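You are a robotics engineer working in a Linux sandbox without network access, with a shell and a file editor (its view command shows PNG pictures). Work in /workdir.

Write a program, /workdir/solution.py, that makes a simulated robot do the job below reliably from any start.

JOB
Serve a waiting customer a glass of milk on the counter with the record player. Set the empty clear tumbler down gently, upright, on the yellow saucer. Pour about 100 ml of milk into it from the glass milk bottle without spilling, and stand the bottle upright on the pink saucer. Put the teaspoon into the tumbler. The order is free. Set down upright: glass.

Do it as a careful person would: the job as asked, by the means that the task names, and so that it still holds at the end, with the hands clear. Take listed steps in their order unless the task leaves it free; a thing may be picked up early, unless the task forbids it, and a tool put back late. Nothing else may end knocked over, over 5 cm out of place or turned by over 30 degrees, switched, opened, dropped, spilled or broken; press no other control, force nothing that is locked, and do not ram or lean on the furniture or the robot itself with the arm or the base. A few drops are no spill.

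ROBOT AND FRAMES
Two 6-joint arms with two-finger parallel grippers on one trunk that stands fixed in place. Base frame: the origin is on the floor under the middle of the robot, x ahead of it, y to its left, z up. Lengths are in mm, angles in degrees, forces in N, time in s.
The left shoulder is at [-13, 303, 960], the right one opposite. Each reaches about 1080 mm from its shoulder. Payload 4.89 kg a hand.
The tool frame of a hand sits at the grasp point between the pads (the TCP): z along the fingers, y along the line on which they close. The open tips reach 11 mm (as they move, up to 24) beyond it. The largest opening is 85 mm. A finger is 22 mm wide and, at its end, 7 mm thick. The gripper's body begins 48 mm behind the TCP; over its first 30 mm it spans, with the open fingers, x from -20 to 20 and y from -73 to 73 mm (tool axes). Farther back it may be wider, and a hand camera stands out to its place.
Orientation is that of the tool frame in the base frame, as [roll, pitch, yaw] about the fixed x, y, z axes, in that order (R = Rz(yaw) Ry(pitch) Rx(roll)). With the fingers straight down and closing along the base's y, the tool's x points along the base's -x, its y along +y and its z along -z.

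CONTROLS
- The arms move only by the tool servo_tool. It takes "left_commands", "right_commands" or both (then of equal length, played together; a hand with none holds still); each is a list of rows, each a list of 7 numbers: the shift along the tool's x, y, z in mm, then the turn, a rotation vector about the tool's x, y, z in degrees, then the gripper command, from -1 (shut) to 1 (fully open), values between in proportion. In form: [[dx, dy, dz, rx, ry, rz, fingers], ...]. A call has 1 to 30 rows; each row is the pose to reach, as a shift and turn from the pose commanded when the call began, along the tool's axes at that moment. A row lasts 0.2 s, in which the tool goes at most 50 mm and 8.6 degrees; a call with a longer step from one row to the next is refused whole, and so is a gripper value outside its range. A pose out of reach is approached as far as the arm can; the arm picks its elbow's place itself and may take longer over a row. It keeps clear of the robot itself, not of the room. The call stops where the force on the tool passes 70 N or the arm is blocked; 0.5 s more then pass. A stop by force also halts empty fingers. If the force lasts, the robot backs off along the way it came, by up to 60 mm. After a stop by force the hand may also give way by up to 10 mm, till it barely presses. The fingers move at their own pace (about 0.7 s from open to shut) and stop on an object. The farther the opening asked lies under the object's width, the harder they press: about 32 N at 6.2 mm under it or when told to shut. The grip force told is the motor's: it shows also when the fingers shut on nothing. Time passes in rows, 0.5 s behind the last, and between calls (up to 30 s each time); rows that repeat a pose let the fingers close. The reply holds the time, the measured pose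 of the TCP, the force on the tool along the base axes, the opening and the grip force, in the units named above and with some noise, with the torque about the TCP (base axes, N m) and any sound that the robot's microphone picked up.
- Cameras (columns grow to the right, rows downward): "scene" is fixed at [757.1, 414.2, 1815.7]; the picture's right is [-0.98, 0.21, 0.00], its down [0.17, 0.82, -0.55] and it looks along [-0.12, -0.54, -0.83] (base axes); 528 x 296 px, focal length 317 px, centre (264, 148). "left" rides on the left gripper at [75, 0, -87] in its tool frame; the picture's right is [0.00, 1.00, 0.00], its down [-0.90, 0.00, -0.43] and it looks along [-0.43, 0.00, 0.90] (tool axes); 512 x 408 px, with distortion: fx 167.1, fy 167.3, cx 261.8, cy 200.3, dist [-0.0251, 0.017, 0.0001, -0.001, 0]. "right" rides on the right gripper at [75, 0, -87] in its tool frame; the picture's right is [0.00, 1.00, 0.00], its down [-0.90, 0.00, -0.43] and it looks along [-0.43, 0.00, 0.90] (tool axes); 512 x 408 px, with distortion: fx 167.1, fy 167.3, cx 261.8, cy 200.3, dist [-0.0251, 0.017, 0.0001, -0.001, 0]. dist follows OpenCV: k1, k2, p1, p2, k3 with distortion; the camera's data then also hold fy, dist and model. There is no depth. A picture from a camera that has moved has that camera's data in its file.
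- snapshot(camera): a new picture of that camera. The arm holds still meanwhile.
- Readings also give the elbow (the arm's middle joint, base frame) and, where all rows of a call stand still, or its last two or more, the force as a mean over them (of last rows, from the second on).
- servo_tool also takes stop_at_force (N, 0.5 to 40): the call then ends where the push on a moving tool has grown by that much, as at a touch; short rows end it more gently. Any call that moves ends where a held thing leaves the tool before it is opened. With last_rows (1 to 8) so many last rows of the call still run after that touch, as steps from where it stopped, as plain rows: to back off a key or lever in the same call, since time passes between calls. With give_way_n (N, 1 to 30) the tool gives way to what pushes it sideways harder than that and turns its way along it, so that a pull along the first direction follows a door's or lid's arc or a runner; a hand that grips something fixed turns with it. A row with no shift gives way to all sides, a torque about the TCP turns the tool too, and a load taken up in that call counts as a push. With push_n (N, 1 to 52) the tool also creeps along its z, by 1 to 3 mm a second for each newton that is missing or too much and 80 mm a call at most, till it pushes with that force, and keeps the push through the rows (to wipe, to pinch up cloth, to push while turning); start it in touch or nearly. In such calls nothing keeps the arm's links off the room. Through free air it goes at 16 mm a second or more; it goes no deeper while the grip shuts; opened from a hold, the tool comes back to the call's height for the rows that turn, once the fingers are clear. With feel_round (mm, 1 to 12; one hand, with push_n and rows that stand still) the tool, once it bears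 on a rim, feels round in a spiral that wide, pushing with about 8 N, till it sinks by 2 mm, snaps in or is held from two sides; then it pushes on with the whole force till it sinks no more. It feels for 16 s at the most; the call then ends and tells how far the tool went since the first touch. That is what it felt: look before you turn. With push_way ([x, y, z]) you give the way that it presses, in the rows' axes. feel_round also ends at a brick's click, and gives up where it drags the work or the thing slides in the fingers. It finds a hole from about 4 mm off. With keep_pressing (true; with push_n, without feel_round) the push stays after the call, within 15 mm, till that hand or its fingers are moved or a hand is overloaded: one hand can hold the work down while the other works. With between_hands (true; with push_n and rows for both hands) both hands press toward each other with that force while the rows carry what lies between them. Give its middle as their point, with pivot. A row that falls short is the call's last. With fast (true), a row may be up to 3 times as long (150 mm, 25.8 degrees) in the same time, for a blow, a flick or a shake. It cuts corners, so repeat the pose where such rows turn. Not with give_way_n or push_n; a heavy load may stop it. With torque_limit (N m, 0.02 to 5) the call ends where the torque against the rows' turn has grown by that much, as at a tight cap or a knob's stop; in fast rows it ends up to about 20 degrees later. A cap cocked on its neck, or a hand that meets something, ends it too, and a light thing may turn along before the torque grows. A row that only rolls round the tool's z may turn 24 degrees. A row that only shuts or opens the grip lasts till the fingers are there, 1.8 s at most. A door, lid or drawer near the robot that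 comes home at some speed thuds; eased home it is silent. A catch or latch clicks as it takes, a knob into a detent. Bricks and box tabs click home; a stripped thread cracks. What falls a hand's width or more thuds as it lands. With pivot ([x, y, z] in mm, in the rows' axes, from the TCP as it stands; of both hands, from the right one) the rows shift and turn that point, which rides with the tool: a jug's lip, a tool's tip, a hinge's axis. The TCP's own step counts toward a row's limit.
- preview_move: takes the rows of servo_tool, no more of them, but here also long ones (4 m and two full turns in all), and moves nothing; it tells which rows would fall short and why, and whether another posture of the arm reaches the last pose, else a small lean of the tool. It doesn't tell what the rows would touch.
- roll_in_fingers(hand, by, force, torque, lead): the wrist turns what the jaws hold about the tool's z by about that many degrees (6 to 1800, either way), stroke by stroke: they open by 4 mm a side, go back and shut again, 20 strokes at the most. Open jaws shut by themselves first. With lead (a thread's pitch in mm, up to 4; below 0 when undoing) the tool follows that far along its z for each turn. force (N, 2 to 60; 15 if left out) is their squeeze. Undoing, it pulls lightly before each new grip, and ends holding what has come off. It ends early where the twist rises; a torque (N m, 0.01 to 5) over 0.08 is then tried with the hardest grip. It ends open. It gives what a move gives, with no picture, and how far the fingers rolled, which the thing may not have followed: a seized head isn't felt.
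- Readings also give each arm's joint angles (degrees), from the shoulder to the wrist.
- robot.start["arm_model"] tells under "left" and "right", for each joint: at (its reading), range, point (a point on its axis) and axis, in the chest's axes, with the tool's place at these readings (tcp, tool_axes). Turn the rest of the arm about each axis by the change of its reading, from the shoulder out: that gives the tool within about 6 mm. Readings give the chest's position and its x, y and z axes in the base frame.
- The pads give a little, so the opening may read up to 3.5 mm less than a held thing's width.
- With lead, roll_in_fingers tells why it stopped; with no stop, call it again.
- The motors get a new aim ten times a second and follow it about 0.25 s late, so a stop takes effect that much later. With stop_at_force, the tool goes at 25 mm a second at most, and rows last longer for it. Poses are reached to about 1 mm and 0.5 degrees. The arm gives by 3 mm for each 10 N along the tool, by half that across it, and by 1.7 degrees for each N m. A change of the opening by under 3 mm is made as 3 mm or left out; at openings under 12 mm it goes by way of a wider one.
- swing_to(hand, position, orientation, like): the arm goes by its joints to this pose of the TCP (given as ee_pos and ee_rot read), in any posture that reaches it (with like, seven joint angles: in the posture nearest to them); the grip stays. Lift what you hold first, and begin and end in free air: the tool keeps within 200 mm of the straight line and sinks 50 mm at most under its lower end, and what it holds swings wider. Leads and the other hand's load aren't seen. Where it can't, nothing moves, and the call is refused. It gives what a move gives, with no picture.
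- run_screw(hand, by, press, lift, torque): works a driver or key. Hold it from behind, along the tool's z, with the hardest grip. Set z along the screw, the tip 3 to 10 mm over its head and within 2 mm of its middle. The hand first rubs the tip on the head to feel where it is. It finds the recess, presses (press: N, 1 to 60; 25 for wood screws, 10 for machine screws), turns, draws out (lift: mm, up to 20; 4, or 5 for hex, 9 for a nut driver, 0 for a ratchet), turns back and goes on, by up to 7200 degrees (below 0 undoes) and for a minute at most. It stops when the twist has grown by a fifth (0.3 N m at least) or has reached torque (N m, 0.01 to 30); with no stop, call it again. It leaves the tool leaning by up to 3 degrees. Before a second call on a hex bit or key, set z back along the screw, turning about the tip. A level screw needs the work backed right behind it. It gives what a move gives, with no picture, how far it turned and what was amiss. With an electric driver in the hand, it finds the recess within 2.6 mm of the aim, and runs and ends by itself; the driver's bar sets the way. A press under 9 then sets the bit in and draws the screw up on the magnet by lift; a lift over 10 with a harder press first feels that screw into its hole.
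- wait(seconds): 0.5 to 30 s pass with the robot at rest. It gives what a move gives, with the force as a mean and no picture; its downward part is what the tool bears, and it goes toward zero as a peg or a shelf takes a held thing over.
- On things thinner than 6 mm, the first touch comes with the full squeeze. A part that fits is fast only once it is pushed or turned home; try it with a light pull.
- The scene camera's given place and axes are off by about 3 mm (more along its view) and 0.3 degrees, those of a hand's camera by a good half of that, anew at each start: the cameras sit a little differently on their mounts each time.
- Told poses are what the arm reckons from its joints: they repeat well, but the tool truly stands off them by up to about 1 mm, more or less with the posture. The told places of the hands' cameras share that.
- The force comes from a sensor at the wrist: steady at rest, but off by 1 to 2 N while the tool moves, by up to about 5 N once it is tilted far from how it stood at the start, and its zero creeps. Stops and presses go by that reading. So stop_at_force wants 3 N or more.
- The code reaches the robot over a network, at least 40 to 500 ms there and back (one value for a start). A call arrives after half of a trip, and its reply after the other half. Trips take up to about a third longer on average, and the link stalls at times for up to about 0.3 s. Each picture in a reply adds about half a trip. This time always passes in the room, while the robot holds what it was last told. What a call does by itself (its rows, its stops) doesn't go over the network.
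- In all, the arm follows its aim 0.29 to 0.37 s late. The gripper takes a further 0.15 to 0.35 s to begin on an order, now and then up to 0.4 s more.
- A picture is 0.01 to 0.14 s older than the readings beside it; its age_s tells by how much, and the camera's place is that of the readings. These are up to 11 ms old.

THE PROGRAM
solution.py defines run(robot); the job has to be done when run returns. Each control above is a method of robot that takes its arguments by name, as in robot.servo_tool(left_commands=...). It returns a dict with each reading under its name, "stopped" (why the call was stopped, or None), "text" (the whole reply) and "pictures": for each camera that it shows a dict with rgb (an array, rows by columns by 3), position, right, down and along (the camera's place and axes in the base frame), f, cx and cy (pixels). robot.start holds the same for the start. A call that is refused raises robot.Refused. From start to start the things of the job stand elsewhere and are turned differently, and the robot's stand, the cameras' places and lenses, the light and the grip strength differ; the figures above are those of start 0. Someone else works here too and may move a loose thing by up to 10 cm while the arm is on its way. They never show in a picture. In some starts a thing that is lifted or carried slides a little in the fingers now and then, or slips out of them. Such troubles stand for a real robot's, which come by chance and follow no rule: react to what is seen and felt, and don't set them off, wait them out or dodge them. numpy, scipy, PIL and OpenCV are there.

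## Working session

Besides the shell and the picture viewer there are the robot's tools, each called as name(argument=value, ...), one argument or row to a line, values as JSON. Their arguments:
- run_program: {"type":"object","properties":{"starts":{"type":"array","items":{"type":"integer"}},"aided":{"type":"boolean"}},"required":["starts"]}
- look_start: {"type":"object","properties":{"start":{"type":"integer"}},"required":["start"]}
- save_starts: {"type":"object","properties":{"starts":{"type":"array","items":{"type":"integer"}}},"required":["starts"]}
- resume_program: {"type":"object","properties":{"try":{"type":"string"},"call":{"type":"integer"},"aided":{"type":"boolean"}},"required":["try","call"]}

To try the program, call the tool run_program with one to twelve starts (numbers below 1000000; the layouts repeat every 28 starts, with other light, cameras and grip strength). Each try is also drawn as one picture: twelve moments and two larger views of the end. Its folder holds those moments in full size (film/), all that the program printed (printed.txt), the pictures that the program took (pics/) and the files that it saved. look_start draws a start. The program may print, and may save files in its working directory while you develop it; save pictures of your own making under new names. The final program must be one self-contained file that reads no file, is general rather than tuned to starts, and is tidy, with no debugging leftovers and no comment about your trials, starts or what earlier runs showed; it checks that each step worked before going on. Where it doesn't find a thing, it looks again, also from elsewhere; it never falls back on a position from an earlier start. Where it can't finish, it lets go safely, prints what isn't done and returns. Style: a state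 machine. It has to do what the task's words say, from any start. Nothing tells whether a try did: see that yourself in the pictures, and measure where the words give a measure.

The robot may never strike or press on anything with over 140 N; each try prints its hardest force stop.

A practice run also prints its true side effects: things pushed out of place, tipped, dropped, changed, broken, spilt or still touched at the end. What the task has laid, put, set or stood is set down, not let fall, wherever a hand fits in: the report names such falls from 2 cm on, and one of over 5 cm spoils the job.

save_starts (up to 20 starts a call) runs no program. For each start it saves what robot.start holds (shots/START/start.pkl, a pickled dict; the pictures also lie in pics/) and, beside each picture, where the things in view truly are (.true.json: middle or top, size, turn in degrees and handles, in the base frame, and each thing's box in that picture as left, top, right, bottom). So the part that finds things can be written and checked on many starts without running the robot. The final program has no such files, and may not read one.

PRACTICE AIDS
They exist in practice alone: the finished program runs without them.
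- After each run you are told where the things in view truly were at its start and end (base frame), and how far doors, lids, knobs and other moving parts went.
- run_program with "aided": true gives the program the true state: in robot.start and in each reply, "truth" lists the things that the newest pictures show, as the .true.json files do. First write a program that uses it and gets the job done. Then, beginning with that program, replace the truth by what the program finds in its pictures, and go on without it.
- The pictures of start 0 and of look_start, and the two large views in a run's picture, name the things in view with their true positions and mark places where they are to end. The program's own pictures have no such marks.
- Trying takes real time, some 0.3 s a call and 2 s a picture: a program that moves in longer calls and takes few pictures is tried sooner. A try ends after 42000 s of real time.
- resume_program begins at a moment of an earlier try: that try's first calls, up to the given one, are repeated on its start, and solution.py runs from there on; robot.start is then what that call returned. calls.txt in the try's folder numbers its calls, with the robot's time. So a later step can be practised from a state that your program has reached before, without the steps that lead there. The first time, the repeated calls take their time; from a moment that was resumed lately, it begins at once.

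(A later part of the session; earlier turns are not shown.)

View /workdir/dev/m0.png

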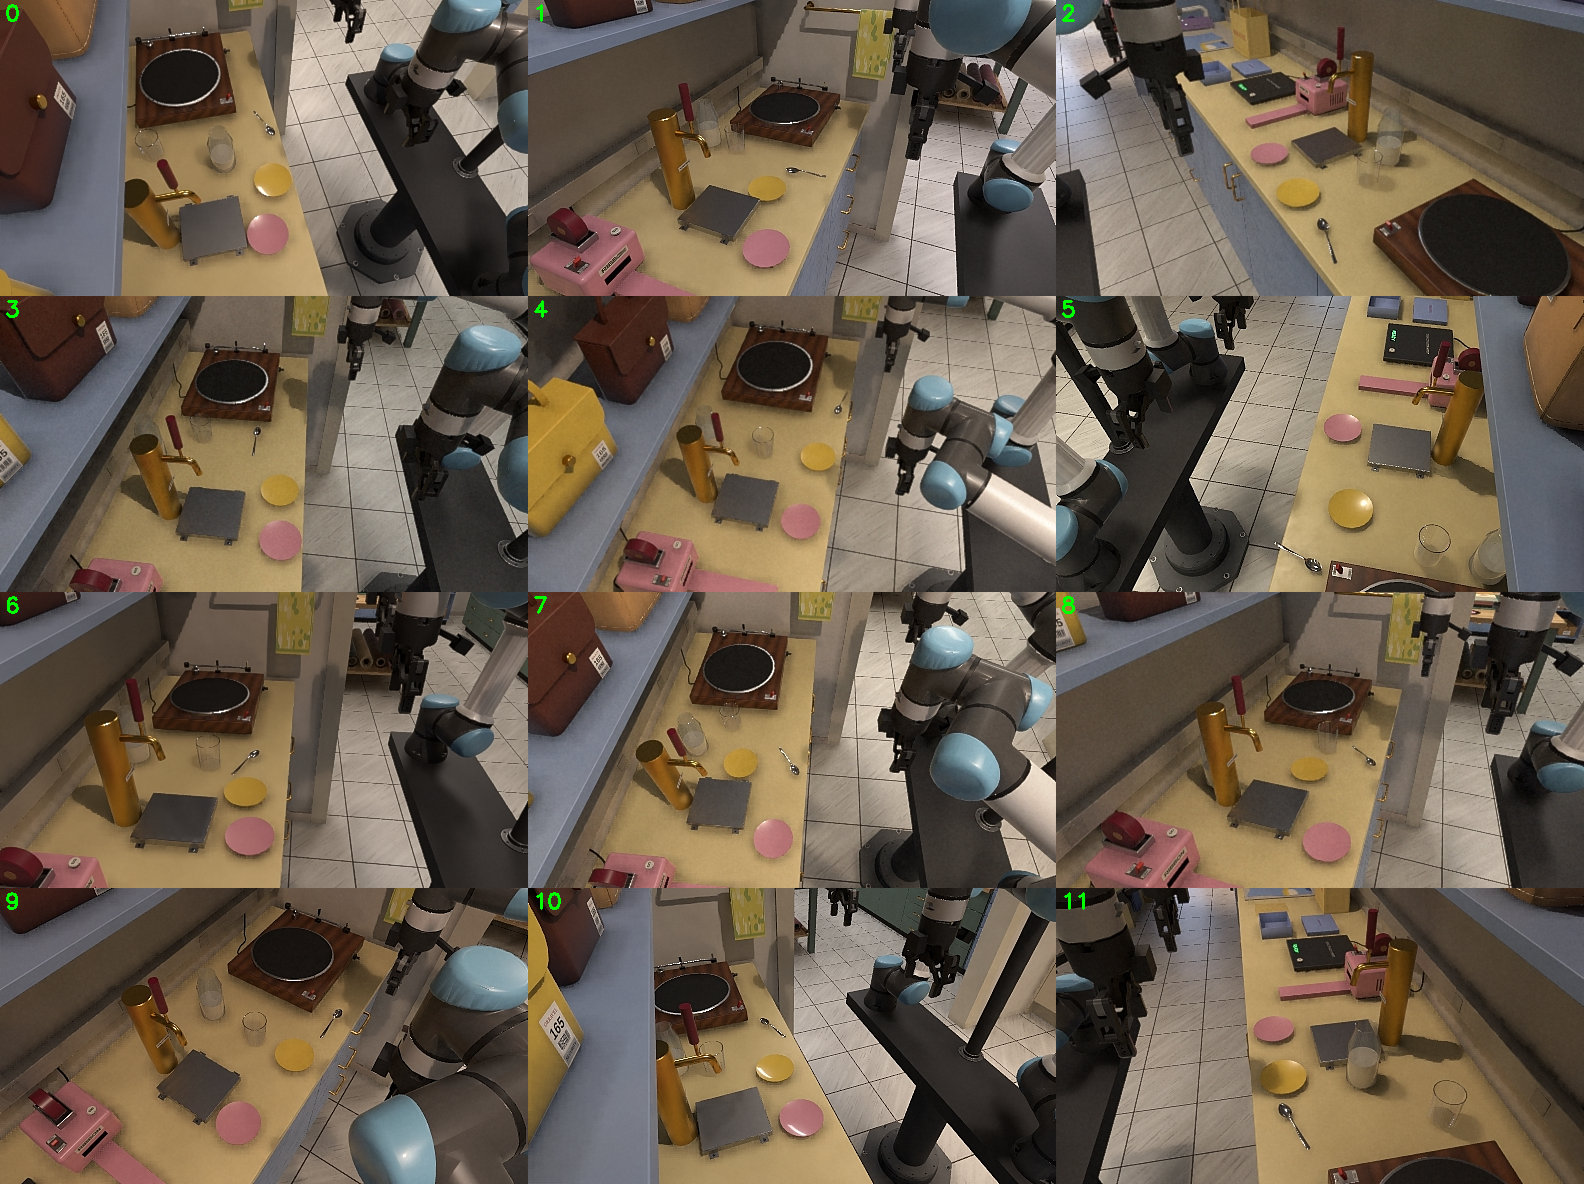

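View /workdir/dev/m1.png

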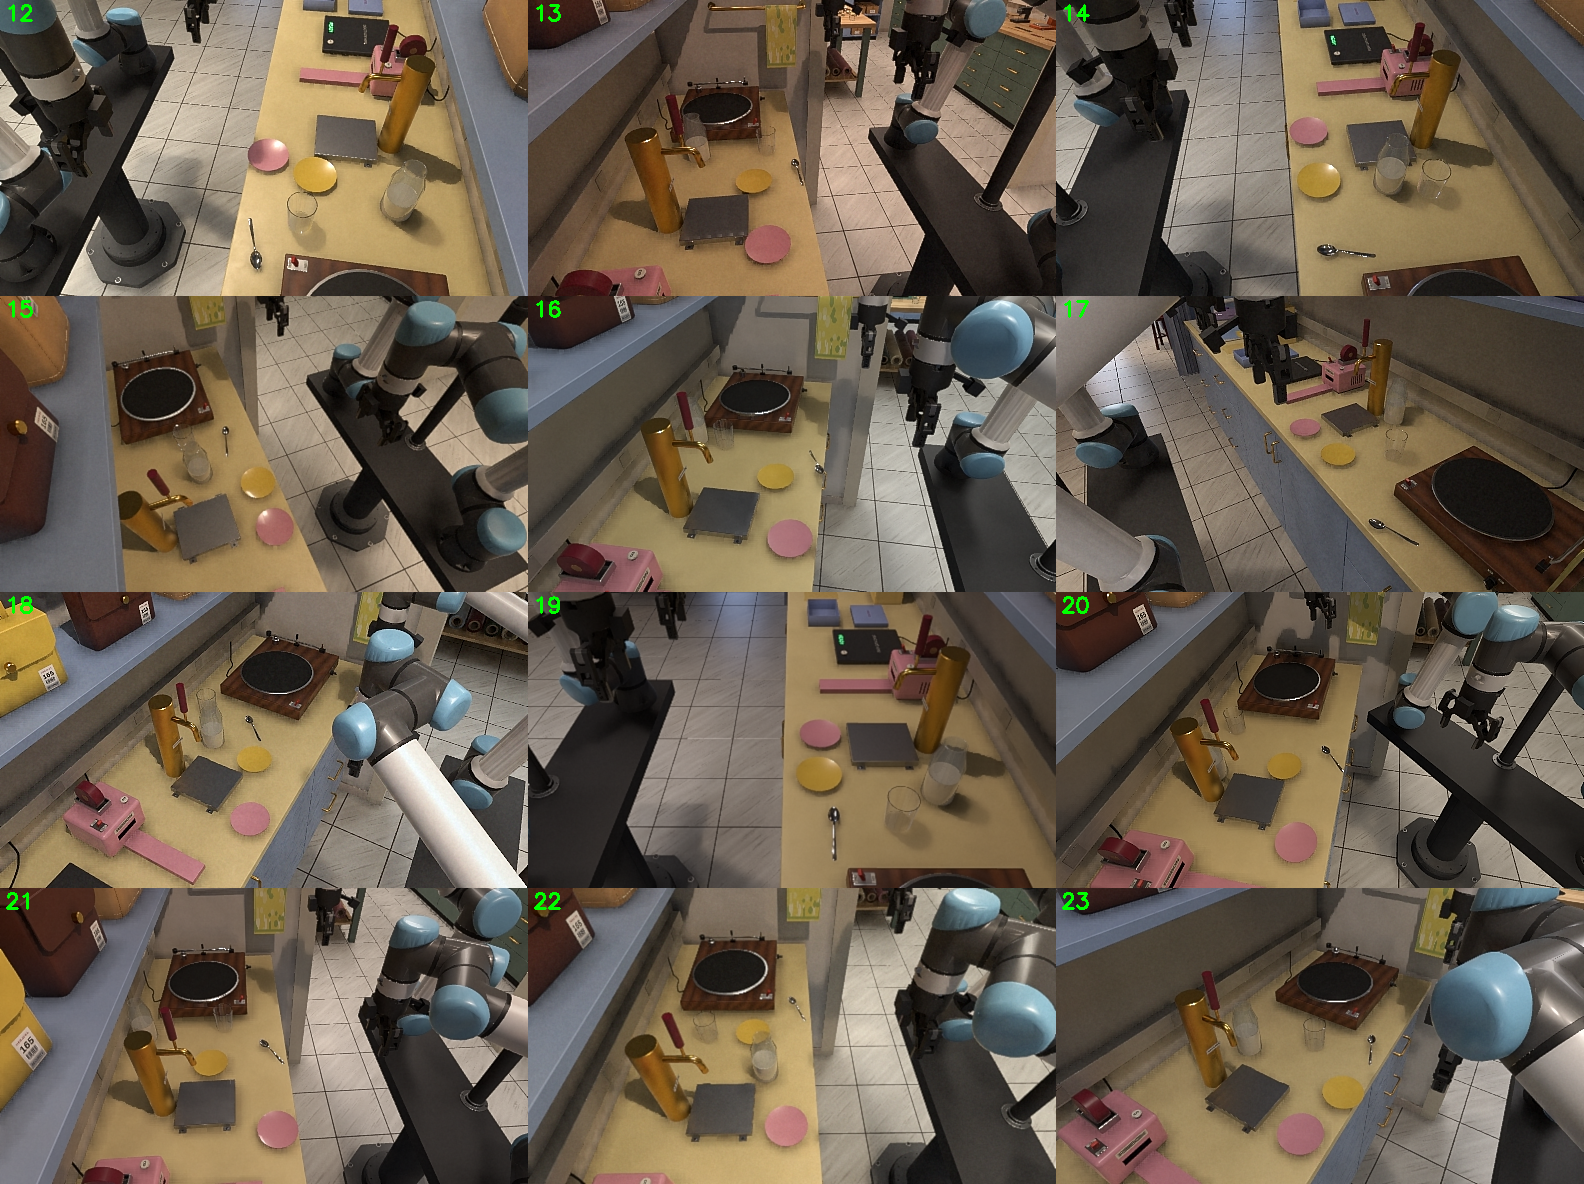

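View /workdir/dev/m2.png

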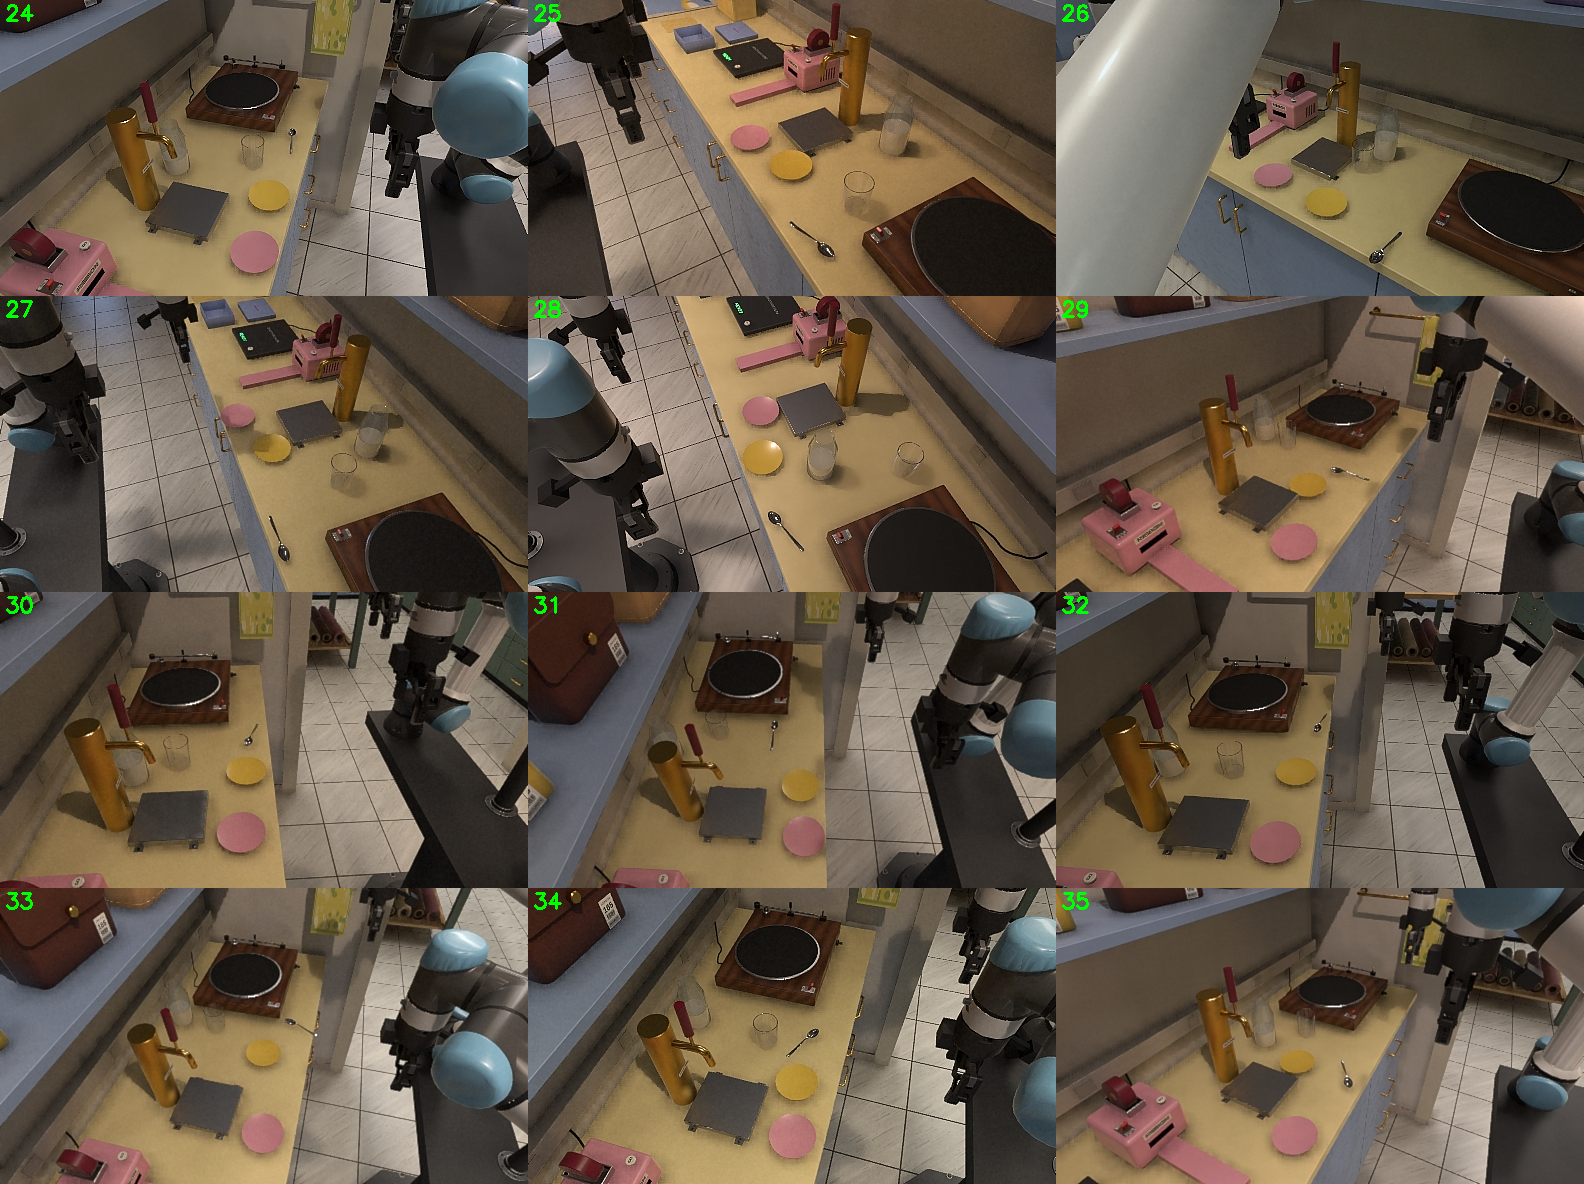

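```bash
cd /workdir; cat > dev/common.py <<'E'
import pickle, json, numpy as np, cv2
def load(s): return pickle.load(open(f'/workdir/shots/{s}/start.pkl','rb'))
def truth(s):
    th={}
    for c in ['scene','left','right']:
        for t in json.load(open(f'/workdir/shots/{s}/pics/000_{c}.true.json'))['things']:
            th.setdefault((t['name'],tuple(t['centre'])),t)
    return list(th.values())
def proj(p,P):
    d=np.asarray(P,float)-p['position']
    z=d@p['along']; x=d@p['right']/z; y=d@p['down']/z
    if 'dist' in p:
        k1,k2,p1,p2,k3=p['dist']; r=x*x+y*y; g=1+k1*r+k2*r*r+k3*r**3
        x,y=x*g+2*p1*x*y+p2*(r+2*x*x), y*g+p1*(r+2*y*y)+2*p2*x*y
    return np.stack([p['cx']+p['f']*x,p['cy']+p.get('fy',p['f'])*y],-1),z
def ray(p,u,v):
    x=(u-p['cx'])/p['f']; y=(v-p['cy'])/p.get('fy',p['f'])
    if 'dist' in p:
        x,y=cv2.undistortPoints(np.array([[[x,y]]],float),np.eye(3),np.array(p['dist'],float))[0,0]
    return np.array(p['along'])+x*np.array(p['right'])+y*np.array(p['down'])
def onz(p,u,v,z):
    r=ray(p,u,v); return p['position']+r*(z-p['position'][2])/r[2]
E
cat > dev/summ.py <<'E'
from common import *
for s in range(28):
    th=truth(s)+(truth(s+28) if s<12 else [])
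    g=lambda n:[t for t in th if t['name']==n]
    off=None
    if g('record player power switch'): c=g('record player power switch')[0]['centre']; off=(c[0]-723,c[1]+365)
    if g('wine tap'): c=g('wine tap')[0]['centre']; off=(c[0]-885,c[1]-70)
    f=lambda t:'%4d %4d'%tuple(t['centre'][:2])
    sa=sorted(set(f(t) for t in g('saucer')),key=lambda a:int(a.split()[1]))
    print('%2d'%s,'G',f(g('glass')[0]),'| B',f(g('milk bottle')[0]),'| S',sa,'| T',f(g('teaspoon')[0]),g('teaspoon')[0]['yaw'],off)
E
cd dev; python3 summ.py; python3 -c "
from common import *
for s,pts in [(0,[(128,0),(123,295)]),(10,[(122,0),(131,295)]),(5,[(416,0),(466,295)]),(3,[(215,0),(0,260)])]:
    p=load(s)['pictures']['scene']
    for z in (1350,1400,1450,1500): print(s,z,[onz(p,u,v,z).round() for u,v in pts])
"
```

```text
 0 G 1003 -235 | B  776 -144 | S [' 632  -45', ' 686  123'] | T  612 -281 109.0 None
 1 G  969 -247 | B 1084 -249 | S [' 757  -69', ' 660  142'] | T  672 -195 8.0 (0.0, 0.0)
 2 G  896 -142 | B 1020  -88 | S [' 693  -89', ' 710  129'] | T  670 -274 72.0 None
 3 G  945 -298 | B 1091 -190 | S [' 644  -83', ' 629   86'] | T  749 -292 -91.0 (0.0, -50.0)
 4 G  883 -137 | B 1070 -128 | S [' 694 -143', ' 706  111'] | T  646 -424 78.0 (50.0, 0.0)
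 5 G  927 -257 | B 1066 -266 | S [' 723 -167', ' 656  120'] | T  614 -323 -21.0 (0.0, 0.0)
 6 G  809 -121 | B 1048 -139 | S [' 680    0', ' 647  157'] | T  701 -142 -119.0 None
 7 G  867 -261 | B  974 -139 | S [' 802  -86', ' 654  170'] | T  635 -114 124.0 (0.0, 0.0)
 8 G  766 -255 | B 1040    6 | S [' 786 -116', ' 652  142'] | T  637 -246 133.0 (0.0, 0.0)
 9 G  803 -158 | B  983 -171 | S [' 664 -168', ' 678  101'] | T  629 -345 -91.0 (0.0, 0.0)
10 G  855 -140 | B  975 -179 | S [' 676  -72', ' 662  130'] | T  623 -278 -66.0 (0.0, 0.0)
11 G  998 -178 | B  847  -20 | S [' 648   14', ' 643  216'] | T  655 -139 110.0 (0.0, 50.0)
12 G  777 -278 | B 1020 -202 | S [' 806 -128', ' 668  -76'] | T  670 -350 -73.0 None
13 G  683 -265 | B  932 -245 | S [' 733  -80', ' 699  176'] | T  581 -117 -84.0 (0.0, 0.0)
14 G  935 -111 | B  828  -79 | S [' 640  -49', ' 630  145'] | T  681 -266 168.0 None
15 G  829 -266 | B  810 -119 | S [' 633  -13', ' 637  152'] | T  686 -226 -104.0 (0.0, 0.0)
16 G  938 -303 | B 1049 -312 | S [' 718 -148', ' 637   83'] | T  596 -246 111.0 (0.0, -50.0)
17 G  836 -192 | B  991  -20 | S [' 670  -95', ' 653  109'] | T  615 -437 118.0 None
18 G 1039 -231 | B  930 -103 | S [' 754  -91', ' 647  128'] | T  835 -231 -40.0 (0.0, 0.0)
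19 G  887 -192 | B 1003 -107 | S [' 709  -48', ' 720  111'] | T  736 -224 87.0 None
20 G  763 -671 | B  910 -500 | S [' 702 -390', ' 810 -126'] | T  539 -326 -92.0 (-257.0, -192.0)
21 G  793 -338 | B 1084 -295 | S [' 836 -145', ' 626  124'] | T  618 -188 -56.0 (0.0, -50.0)
22 G  930 -270 | B  721 -109 | S [' 775 -282', ' 655   74'] | T  614 -405 -66.0 None
23 G  793 -165 | B  968  -37 | S [' 613  -28', ' 644  147'] | T  619 -239 -69.0 (0.0, 50.0)
24 G  730 -227 | B  957 -135 | S [' 640  -92', ' 625   99'] | T  633 -370 -80.0 None
25 G  765 -236 | B 1000 -107 | S [' 695  -32', ' 647  136'] | T  615 -265 -76.0 None
26 G  923 -102 | B 1030 -131 | S [' 705 -113', ' 709   96'] | T  665 -326 174.0 None
27 G  877 -183 | B 1018 -100 | S [' 730   -1', ' 668  180'] | T  639 -294 -92.0 (50.0, 0.0)
0 1350 [array([ 938., -403., 1350.]), array([ 928.,  306., 1350.])]
0 1400 [array([ 918., -315., 1400.]), array([ 910.,  317., 1400.])]
0 1450 [array([ 899., -228., 1450.]), array([ 892.,  329., 1450.])]
0 1500 [array([ 880., -140., 1500.]), array([ 873.,  341., 1500.])]
10 1350 [array([ 929., -551., 1350.]), array([ 922.,  438., 1350.])]
10 1400 [array([ 916., -345., 1400.]), array([ 910.,  466., 1400.])]
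10 1450 [array([ 902., -139., 1450.]), array([ 898.,  495., 1450.])]
10 1500 [array([ 888.,   67., 1500.]), array([ 885.,  524., 1500.])]
5 1350 [array([ 930.,  169., 1350.]), array([ 947., -509., 1350.])]
5 1400 [array([ 910.,   72., 1400.]), array([ 925., -532., 1400.])]
5 1450 [array([ 889.,  -26., 1450.]), array([ 903., -554., 1450.])]
5 1500 [array([ 869., -123., 1500.]), array([ 881., -576., 1500.])]
3 1350 [array([ 886., -481., 1350.]), array([ 998.,  370., 1350.])]
3 1400 [array([ 855., -362., 1400.]), array([ 953.,  387., 1400.])]
3 1450 [array([ 824., -244., 1450.]), array([ 909.,  405., 1450.])]
3 1500 [array([ 793., -125., 1500.]), array([ 865.,  422., 1500.])]
```

```bash
cd /workdir/dev; python3 -c "
from common import *
for t in truth(20): print({k:v for k,v in t.items() if k!='box'})
d=load(20); print(d['left_ee_pos'],d['right_ee_pos'],d['pictures']['scene']['position'])
ims=[]
for s in (20,):
    d=load(s)
    ims=[d['pictures'][c]['rgb'][:,:,::-1] for c in ('left','right')]
cv2.imwrite('a.png',np.hstack(ims))
"; python3 -c "
from common import *
ims=[cv2.resize(load(s)['pictures']['right']['rgb'][:,:,::-1],(256,204),interpolation=cv2.INTER_AREA)[60:170] for s in range(28)]
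for s,i in enumerate(ims): cv2.putText(i,str(s),(5,15),0,0.5,(0,255,0),1)
cv2.imwrite('b.png',np.vstack([np.hstack(ims[i*4:i*4+4]) for i in range(7)]))
"
```

```text
{'name': 'glass', 'centre': [763.0, -671.0, 945.0], 'size': [72.0, 70.0, 90.0], 'yaw': -144.0, 'tilt': 0, 'foot_top_z': [900.0, 990.0]}
{'name': 'saucer', 'centre': [702.0, -390.0, 907.0], 'size': [120.0, 120.0, 14.0], 'yaw': 8.0, 'tilt': 0, 'foot_top_z': [900.0, 914.0]}
{'name': 'milk bottle', 'centre': [910.0, -500.0, 987.0], 'size': [80.0, 78.0, 175.0], 'yaw': 92.0, 'tilt': 0, 'foot_top_z': [900.0, 1075.0]}
{'name': 'saucer', 'centre': [810.0, -126.0, 907.0], 'size': [120.0, 120.0, 14.0], 'yaw': 143.0, 'tilt': 0, 'foot_top_z': [900.0, 914.0]}
{'name': 'teaspoon', 'centre': [539.0, -326.0, 907.0], 'size': [140.0, 29.0, 14.0], 'yaw': -92.0, 'tilt': 0, 'foot_top_z': [900.0, 914.0], 'handles': [[540.0, -307.0, 907.0]]}
{'name': 'record player power switch', 'centre': [466.0, -557.0, 975.0], 'handles': [[463.0, -555.0, 982.0]], 'moves': 'turns', 'axis': [0.71, 0.71, 0.0], 'pivot': [470.0, -562.0, 960.0], 'now': -0.0, 'shut_open': [0.0, 50.0]}
{'name': 'record platter', 'centre': [474.0, -771.0, 970.0], 'moves': 'turns', 'axis': [0.0, 0.0, -1.0], 'pivot': [474.0, -771.0, 960.0], 'now': -0.0, 'shut_open': [0.0, 360.0]}
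{'name': 'silk scarf', 'centre': [81.0, -737.0, 1204.0], 'corners': [[145.0, -777.0, 1057.0], [43.0, -676.0, 1273.0], [13.0, -700.0, 1122.0], [115.0, -800.0, 1276.0]], 'top_z': 1332.0, 'own_corners': [[13.0, -700.0, 1122.0], [113.0, -798.0, 1120.0], [145.0, -777.0, 1057.0], [45.0, -679.0, 1055.0]], 'lies_open': 0.15}
{'name': 'record player', 'centre': [442.0, -795.0, 942.0], 'size': [420.0, 350.0, 85.0], 'yaw': -135.0, 'tilt': 0, 'foot_top_z': [900.0, 985.0]}
{'name': 'record speed dial', 'centre': [232.0, -741.0, 936.0], 'handles': [[227.0, -735.0, 936.0]], 'moves': 'turns', 'axis': [0.71, -0.71, 0.0], 'pivot': [241.0, -749.0, 936.0], 'now': 0.0, 'shut_open': [0.0, 90.0]}
{'name': 'tone arm', 'centre': [343.0, -925.0, 1001.0], 'handles': [[254.0, -828.0, 1021.0]], 'moves': 'turns', 'axis': [0.0, 0.0, -1.0], 'pivot': [407.0, -993.0, 996.0], 'now': 0.0, 'shut_open': [0.0, 41.0]}
{'name': 'tone arm cue lever', 'centre': [322.0, -951.0, 999.0], 'handles': [[322.0, -951.0, 1005.0]], 'moves': 'turns', 'axis': [-0.71, -0.71, 0.0], 'pivot': [322.0, -951.0, 969.0], 'now': 0.1, 'shut_open': [0.0, 60.0]}
[387.9, -10.6, 1201.0] [404.2, -606.0, 1275.2] [ 969.3  233.4 1705.9]
```

View /workdir/dev/a.png

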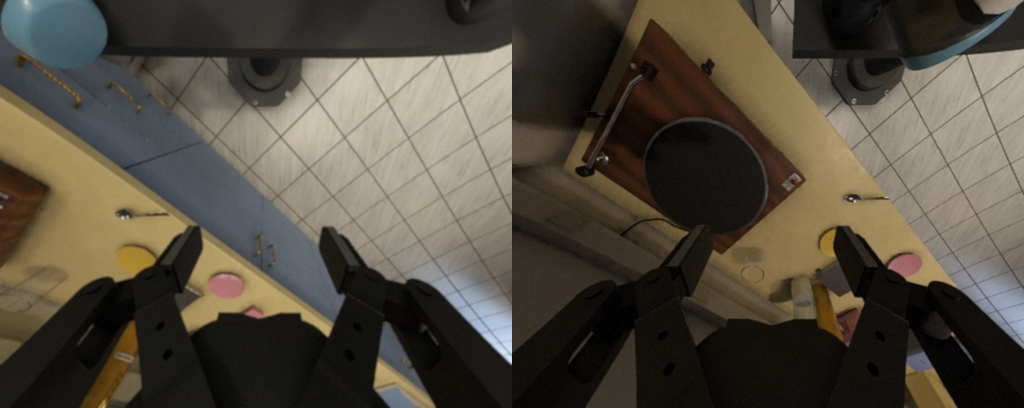

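View /workdir/dev/b.png

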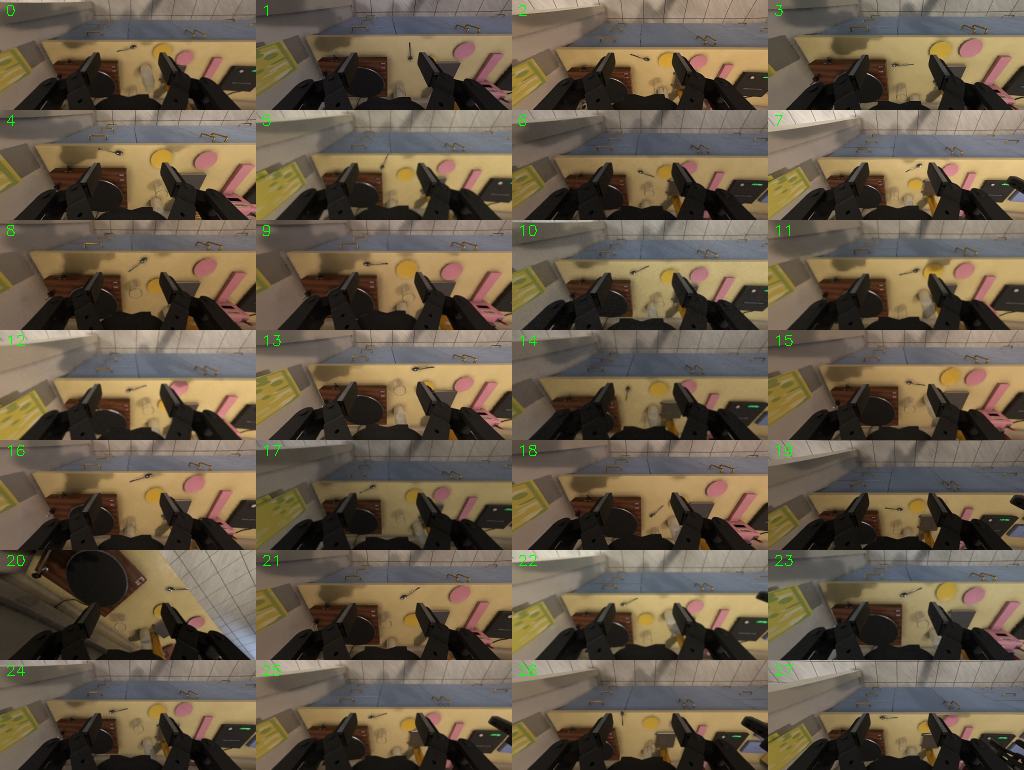

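```bash
cd /workdir/dev; cat > base.py <<'E'
import numpy as np, cv2, pickle
from scipy.spatial.transform import Rotation
UP=np.array([0,0,1.])
def unit(v): v=np.asarray(v,float); return v/np.linalg.norm(v,axis=-1,keepdims=True)
def rot(axis,deg): return Rotation.from_rotvec(unit(axis)*np.radians(deg)).as_matrix()
def aim(yaw,pitch,roll=0):
    """tool axes: z along yaw, pitched down; roll 0 = camera under, 180 = camera on top"""
    return rot(UP,yaw)@rot([0,1,0],90+pitch)@rot(UP,roll)
UPPER,FORE,SIDE,WRIST,TOOL=425.,392.2,133.8,100.,242.1
LIM=np.array([[-170,170],[-95,112],[2,164],[-66,273],[-170,170],[-175,175]],float)
def ik(hand,p,R,flip):
    s=1 if hand=='right' else -1
    B=np.array([60,-420.*s,960]); z=R[...,2]
    w=p-TOOL*z-B
    th=np.arctan2(w[...,1],w[...,0])-np.arcsin(np.clip(s*SIDE/np.hypot(w[...,0],w[...,1]),-1,1))
    u=np.stack([np.cos(th),np.sin(th),0*th],-1); n=np.cross(UP,u)
    j6=flip*np.arccos(np.clip(s*(n*z).sum(-1),-1,1))
    phi=np.arctan2(flip*(z*u).sum(-1),flip*z[...,2])-np.pi/2
    a=np.sin(phi)[...,None]*u+np.cos(phi)[...,None]*UP
    w1=w-WRIST*a; r,h=(w1*u).sum(-1),w1[...,2]
    c=(r*r+h*h-UPPER**2-FORE**2)/(2*UPPER*FORE)
    j4=np.arccos(np.clip(c,-1,1))
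    j2=np.arctan2(r,h)-np.arctan2(FORE*np.sin(j4),UPPER+FORE*np.cos(j4))
    j5=(np.degrees(j2+j4-phi)+90+76.5)%360-76.5
    j7=s*np.arctan2((np.cross(-a,R[...,0])*z).sum(-1),(-a*R[...,0]).sum(-1))
    return np.stack([np.degrees(s*th),np.degrees(j2),np.degrees(j4),j5,np.degrees(j6),np.degrees(j7)],-1)
def seven(q): return [float(v) for v in np.insert(q,2,0)]
class Bot:
    def __init__(s,robot):
        s.r=robot; s.last=robot.start; s.grip={'left':1.,'right':1.}; s.log=[]
    def pose(s,h): return np.array(s.last[h+'_ee_pos'],float),Rotation.from_euler('xyz',s.last[h+'_ee_rot'],degrees=True).as_matrix()
    def keep(s,r):
        s.last=r
        if r['stopped']: print('STOPPED',r['stopped'])
        return r
    def rows(s,h,poses,**kw):
        for i in range(0,len(poses),30):
            p0,R0=s.pose(h)
            rows=[[*map(float,R0.T@(p-p0)),*map(float,np.degrees(Rotation.from_matrix(R0.T@R).as_rotvec())),s.grip[h]] for p,R in poses[i:i+30]]
            r=s.keep(s.r.servo_tool(**{h+'_commands':rows},**kw))
            if r['stopped']: break
        return r
    def move(s,h,p,R=None,step=40,turn=7,**kw):
        p0,R0=s.pose(h); R=R0 if R is None else R; p=np.array(p,float)
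        rv=Rotation.from_matrix(R0.T@R).as_rotvec()
        n=int(max(1,np.ceil(np.linalg.norm(p-p0)/step),np.ceil(np.degrees(np.linalg.norm(rv))/turn)))
        return s.rows(h,[(p0+(p-p0)*t,R0@Rotation.from_rotvec(rv*t).as_matrix()) for t in np.arange(1,n+1)/n],**kw)
    def fingers(s,h,g):
        s.grip[h]=float(g); return s.keep(s.r.servo_tool(**{h+'_commands':[[0,0,0,0,0,0,float(g)]]}))
    def swing(s,h,p,R,flip):
        q=ik(h,np.array(p,float),R,flip)
        return s.keep(s.r.swing_to(hand=h,position=[float(v) for v in p],orientation=[float(v) for v in Rotation.from_matrix(R).as_euler('xyz',degrees=True)],like=seven(q)))
    def snap(s,cam,tag=''):
        r=s.keep(s.r.snapshot(camera=cam)); s.log.append((tag,cam,r)); return r['pictures'][cam]
    def save(s,name='log.pkl'): pickle.dump(s.log,open(name,'wb'))
E
python3 -c "
from base import *; from common import *
for s in (0,20):
  d=load(s)
  for h in ('left','right'):
    R=Rotation.from_euler('xyz',d[h+'_ee_rot'],degrees=True).as_matrix()
    print(ik(h,np.array(d[h+'_ee_pos']),R,1).round(1),d[h+'_joint angles'])
print(aim(0,90).round(2), aim(0,0,180).round(2))
for p,R,f in [((560,-200,1150),aim(0,10,180),-1),((560,-200,1150),aim(0,45,0),1),((600,-144,1000),aim(0,0,180),-1)]: print(ik('right',np.array(p,float),R,f).round())
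"
cat > ex1.py <<'E'
def run(robot):
    b=Bot(robot)
    try:
        r=b.move('left',(400,200,1260)); print(r['text']); print(list(r['pictures']))
        b.move('right',(560,-250,1200),aim(10,45,0)); b.snap('right','std45')
        b.move('right',(560,-250,1150),aim(10,25,0)); b.snap('right','std25')
        b.move('right',(560,-330,1250),aim(10,45,0))
        r=b.swing('right',(560,-330,1250),aim(10,10,180),-1); print(r['text']); b.snap('right','flip10'); b.snap('scene')
        b.move('left',(480,-80,1250),aim(-70,30,0)); b.snap('left','seegrip')
        b.move('left',(400,200,1260),aim(0,90))
        b.move('right',(600,-250,1150),aim(10,5,180)); b.snap('right','flip5')
        b.move('right',(680,-190,1000),aim(25,0,180)); b.snap('right','bottle')
        b.move('right',(680,-190,950),aim(25,0,180)); b.snap('right','bottle2')
        b.move('right',(680,-290,1000),aim(10,0,180))
        b.move('right',(900,-260,1000),aim(10,0,180)); b.snap('right','glass')
        b.move('right',(900,-260,960),aim(10,0,180)); b.snap('right','glass2'); b.snap('scene')
        for i in range(4):
            r=b.keep(robot.wait(seconds=2)); print(r['clock'],r['right_force'],r['right_moment'])
        print(r['text'])
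    finally: b.save()
E
cat base.py ex1.py > ../solution.py
```

```text
[31.7 -1.6 73.9 72.4 90.  31.7] [31.7, -1.5, 0.0, 73.9, 72.3, 90.0, 31.7]
[  5.1 -14.5  81.   66.5  90.    5.1] [5.1, -14.5, 0.0, 81.0, 66.5, 90.0, 5.1]
[38.4  5.  76.3 81.2 90.  38.5] [38.4, 5.0, 0.0, 76.2, 81.2, 90.0, 38.5]
[-48.4 -13.2  81.8  68.5  90.  -48.5] [-48.5, -13.3, 0.0, 81.8, 68.5, 90.0, -48.5]
[[-1.  0.  0.]
 [ 0.  1.  0.]
 [-0.  0. -1.]] [[-0. -0.  1.]
 [ 0. -1.  0.]
 [ 1.  0.  0.]]
[  17.   -7.  110.    3. -107.    3.]
[ 14. -10. 119. 153. 100.  10.]
[  24.   14.  120.   44. -114.   -0.]
```

run_program(
  starts=[0],
)

```text
start 0: the program crashed; ended at 4 s after 3 calls; force stops 0; side effects: none; picture: runs/003_start0/film.png
truly, at the start (base frame, mm): glass middle [1003.0, -235.0, 945.0], turned -122.0 degrees; saucer middle [632.0, -45.0, 907.0], turned -163.0 degrees; milk bottle middle [776.0, -144.0, 987.0], turned -19.0 degrees; saucer middle [686.0, 123.0, 907.0], turned -108.0 degrees; teaspoon middle [612.0, -281.0, 907.0], turned 109.0 degrees
truly, at the end (base frame, mm): glass middle [1003.0, -235.0, 945.0], turned -122.0 degrees; saucer middle [632.0, -45.0, 907.0], turned -163.0 degrees; milk bottle middle [776.0, -144.0, 987.0], turned -19.0 degrees; saucer middle [686.0, 123.0, 907.0], turned -108.0 degrees; teaspoon middle [612.0, -281.0, 907.0], turned 109.0 degrees; record player power switch middle [723.0, -365.0, 975.0], turned to -0.0 degrees (shut 0.0, open 50.0)
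truly, parts that move: record player power switch turns from 0 (shut) to 50 (open) degrees: -0 at the start, -0 to -0 on the way, -0 at the end
clock: 1.5
left_ee_pos: [399.9, 199.9, 1260.0]
left_ee_rot: [-179.8, 0.0, 180.0]
left_force: [0.0, 0.1, 0.0]
left_moment: [-0.01, -0.01, -0.01]
left_grip_width: 85.2
left_grasp_force: 0.1
left_joint angles: [13.5, -12.1, 0.0, 83.3, 71.2, 89.8, 13.4]
left_elbow: [-29.0, 434.1, 1375.0]
right_ee_pos: [399.7, -255.4, 1285.9]
right_ee_rot: [180.0, 0.0, -180.0]
right_force: [0.1, -0.1, 0.1]
right_moment: [0.02, 0.03, 0.0]
right_grip_width: 85.2
right_grasp_force: 0.1
right_joint angles: [5.1, -14.5, 0.0, 81.0, 66.5, 90.0, 5.1]
right_elbow: [-47.0, -421.9, 1371.0]
left joints allow a turn about the tool's z of: [180.0, -160.0]
chest position: [-0.1, 0.1, 959.9]
chest axes: [[1.0, 0.0001, -0.0001], [-0.0001, 1.0, 0.0001], [0.0001, -0.0001, 1.0]]
[]
Traceback (most recent call last):
  File "solution.py", line 61, in run
    b.move('right',(560,-250,1150),aim(10,25,0)); b.snap('right','std25')
    ~~~~~~^^^^^^^^^^^^^^^^^^^^^^^^^^^^^^^^^^^^^^
  File "solution.py", line 44, in move
    p0,R0=s.pose(h); R=R0 if R is None else R; p=np.array(p,float)
          ~~~~~~^^^
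  File "solution.py", line 31, in pose
    def pose(s,h): return np.array(s.last[h+'_ee_pos'],float),Rotation.from_euler('xyz',s.last[h+'_ee_rot'],degrees=True).as_matrix()
                                   ~~~~~~^^^^^^^^^^^^^
KeyError: 'right_ee_pos'
```

```bash
cd /workdir/dev; python3 - <<'E'
s=open('base.py').read()
s=s.replace("r=s.keep(s.r.snapshot(camera=cam)); s.log.append((tag,cam,r))","r=s.r.snapshot(camera=cam); s.log.append((tag,cam,r,s.last))")
open('base.py','w').write(s)
s=open('ex1.py').read()
s=s.replace("; print(r['text']); print(list(r['pictures']))","").replace("print(r['text']); b.snap","print(r['clock'],r['right_joint angles']); b.snap").replace("        print(r['text'])\n","        print(r['text'][-500:]); print(b.log[-1][2]['text'], b.log[-1][2].keys())\n")
open('ex1.py','w').write(s)
E
cat base.py ex1.py > ../solution.py
```

```text
(no output)
```

run_program(
  starts=[0],
)

```text
start 0: the program ran to its end; ended at 39 s after 28 calls; force stops 1, the hardest at 79 N; side effects: deck switch was changed; deck is still touched; picture: runs/004_start0/film.png
truly, at the start (base frame, mm): glass middle [1003.0, -235.0, 945.0], turned -122.0 degrees; saucer middle [632.0, -45.0, 907.0], turned -163.0 degrees; milk bottle middle [776.0, -144.0, 987.0], turned -19.0 degrees; saucer middle [686.0, 123.0, 907.0], turned -108.0 degrees; teaspoon middle [612.0, -281.0, 907.0], turned 109.0 degrees
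truly, at the end (base frame, mm): glass middle [1003.0, -235.0, 945.0], turned -122.0 degrees; saucer middle [632.0, -45.0, 907.0], turned -163.0 degrees; milk bottle middle [776.0, -144.0, 987.0], turned -19.0 degrees; saucer middle [686.0, 123.0, 907.0], turned -108.0 degrees; teaspoon middle [600.0, -309.0, 907.0], turned 105.0 degrees; record player power switch middle [739.0, -365.0, 975.0], turned to 50.0 degrees (shut 0.0, open 50.0); record platter middle [881.0, -510.0, 970.0], turned to 2488.1 degrees (shut 0.0, open 360.0); record player middle [876.0, -550.0, 942.0], turned -90.0 degrees; record player lead middle [1121.0, -533.0, 926.0]; wrapping fifth column first drawer middle [779.0, -550.0, 706.0], slid to 0.0 (shut 0.0, open 408.0); wine tap middle [885.0, 70.0, 1242.0], turned to 0.0 degrees (shut 0.0, open 55.0)
truly, parts that move: record player power switch turns from 0 (shut) to 50 (open) degrees: -0 at the start, -0 to 50 on the way, 50 at the end; record platter turns from 0 (shut) to 360 (open) degrees: -0 at the start, -0 to 2488.1 on the way, 2488.1 at the end; wine tap turns from 0 (shut) to 55 (open) degrees: 0 at the start, 0 to 0 on the way, 0 at the end; record speed dial turns from 0 (shut) to 90 (open) degrees: 0 at the start, 0 to 0 on the way, 0 at the end; wrapping fifth column first drawer slides from 0 (shut) to 408 (open) mm: 0 at the start, 0 to 0 on the way, 0 at the end
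11.4 [-19.5, -18.9, 0.0, 104.9, -15.4, -60.9, -5.9]
STOPPED stopped in row 5 (right hand): the force on the tool passed its limit at 79 N (the readings are from after the stop); the commanded pose is now the measured one
31.0 [4.2, 2.2, 4.0] [-0.21, 0.47, 0.07]
33.6 [4.0, 2.2, 3.8] [-0.21, 0.43, 0.06]
36.1 [4.0, 2.2, 3.7] [-0.21, 0.42, 0.06]
38.7 [3.9, 2.1, 4.0] [-0.21, 0.46, 0.08]
3.1]
left_elbow: [-28.9, 434.2, 1375.1]
right_ee_pos: [900.0, -258.1, 961.2]
right_ee_rot: [58.4, -89.8, 131.5]
right_force: [3.9, 2.1, 4.0]
right_mean force: [4.01, 2.13, 3.79]
right_moment: [-0.21, 0.46, 0.08]
right_grip_width: 85.2
right_grasp_force: 0.0
right_joint angles: [-1.3, 40.5, 0.0, 84.2, 34.8, -78.7, -0.2]
right_elbow: [335.9, -419.0, 1283.2]
chest position: [-0.1, 0.2, 959.9]
chest axes: [[1.0, 0.0, 0.0], [0.0, 1.0, -0.0001], [0.0, 0.0001, 1.0]]
stops so far: 1, the hardest at 79 N
taken dict_keys(['stopped', 'text', 'taken', 'pictures'])
```

```bash
cd /workdir/dev; ls ../runs/004_start0 ../runs/004_start0/film; cat > show.py <<'E'
import sys,pickle,cv2,numpy as np
log=pickle.load(open(sys.argv[1],'rb')); tags=sys.argv[2].split(','); n=int(sys.argv[3]) if len(sys.argv)>3 else 3
ims=[]
for i,(tag,cam,r,last) in enumerate(log):
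    if tag in tags or str(i) in tags or tags==['all']:
        im=np.zeros((408,528,3),np.uint8); a=r['pictures'][cam]['rgb'][:,:,::-1]; im[:a.shape[0],:a.shape[1]]=a
        cv2.putText(im,f'{i} {tag}',(5,20),0,0.6,(0,255,0),1); ims.append(im)
while len(ims)%n: ims.append(ims[0]*0)
cv2.imwrite('/workdir/dev/a.png',np.vstack([np.hstack(ims[i:i+n]) for i in range(0,len(ims),n)]))
E
python3 show.py ../runs/004_start0/log.pkl std45,std25,flip10,seegrip,flip5,bottle,bottle2,glass,glass2
```

```text
../runs/004_start0:
calls.txt
film
film.png
log.pkl
pics
printed.txt
solution.py

../runs/004_start0/film:
00_0s.png
01_5s.png
02_11s.png
03_11s.png
04_12s.png
05_18s.png
06_24s.png
07_28s.png
08_34s.png
09_34s.png
10_39s.png
11_39s.png
```

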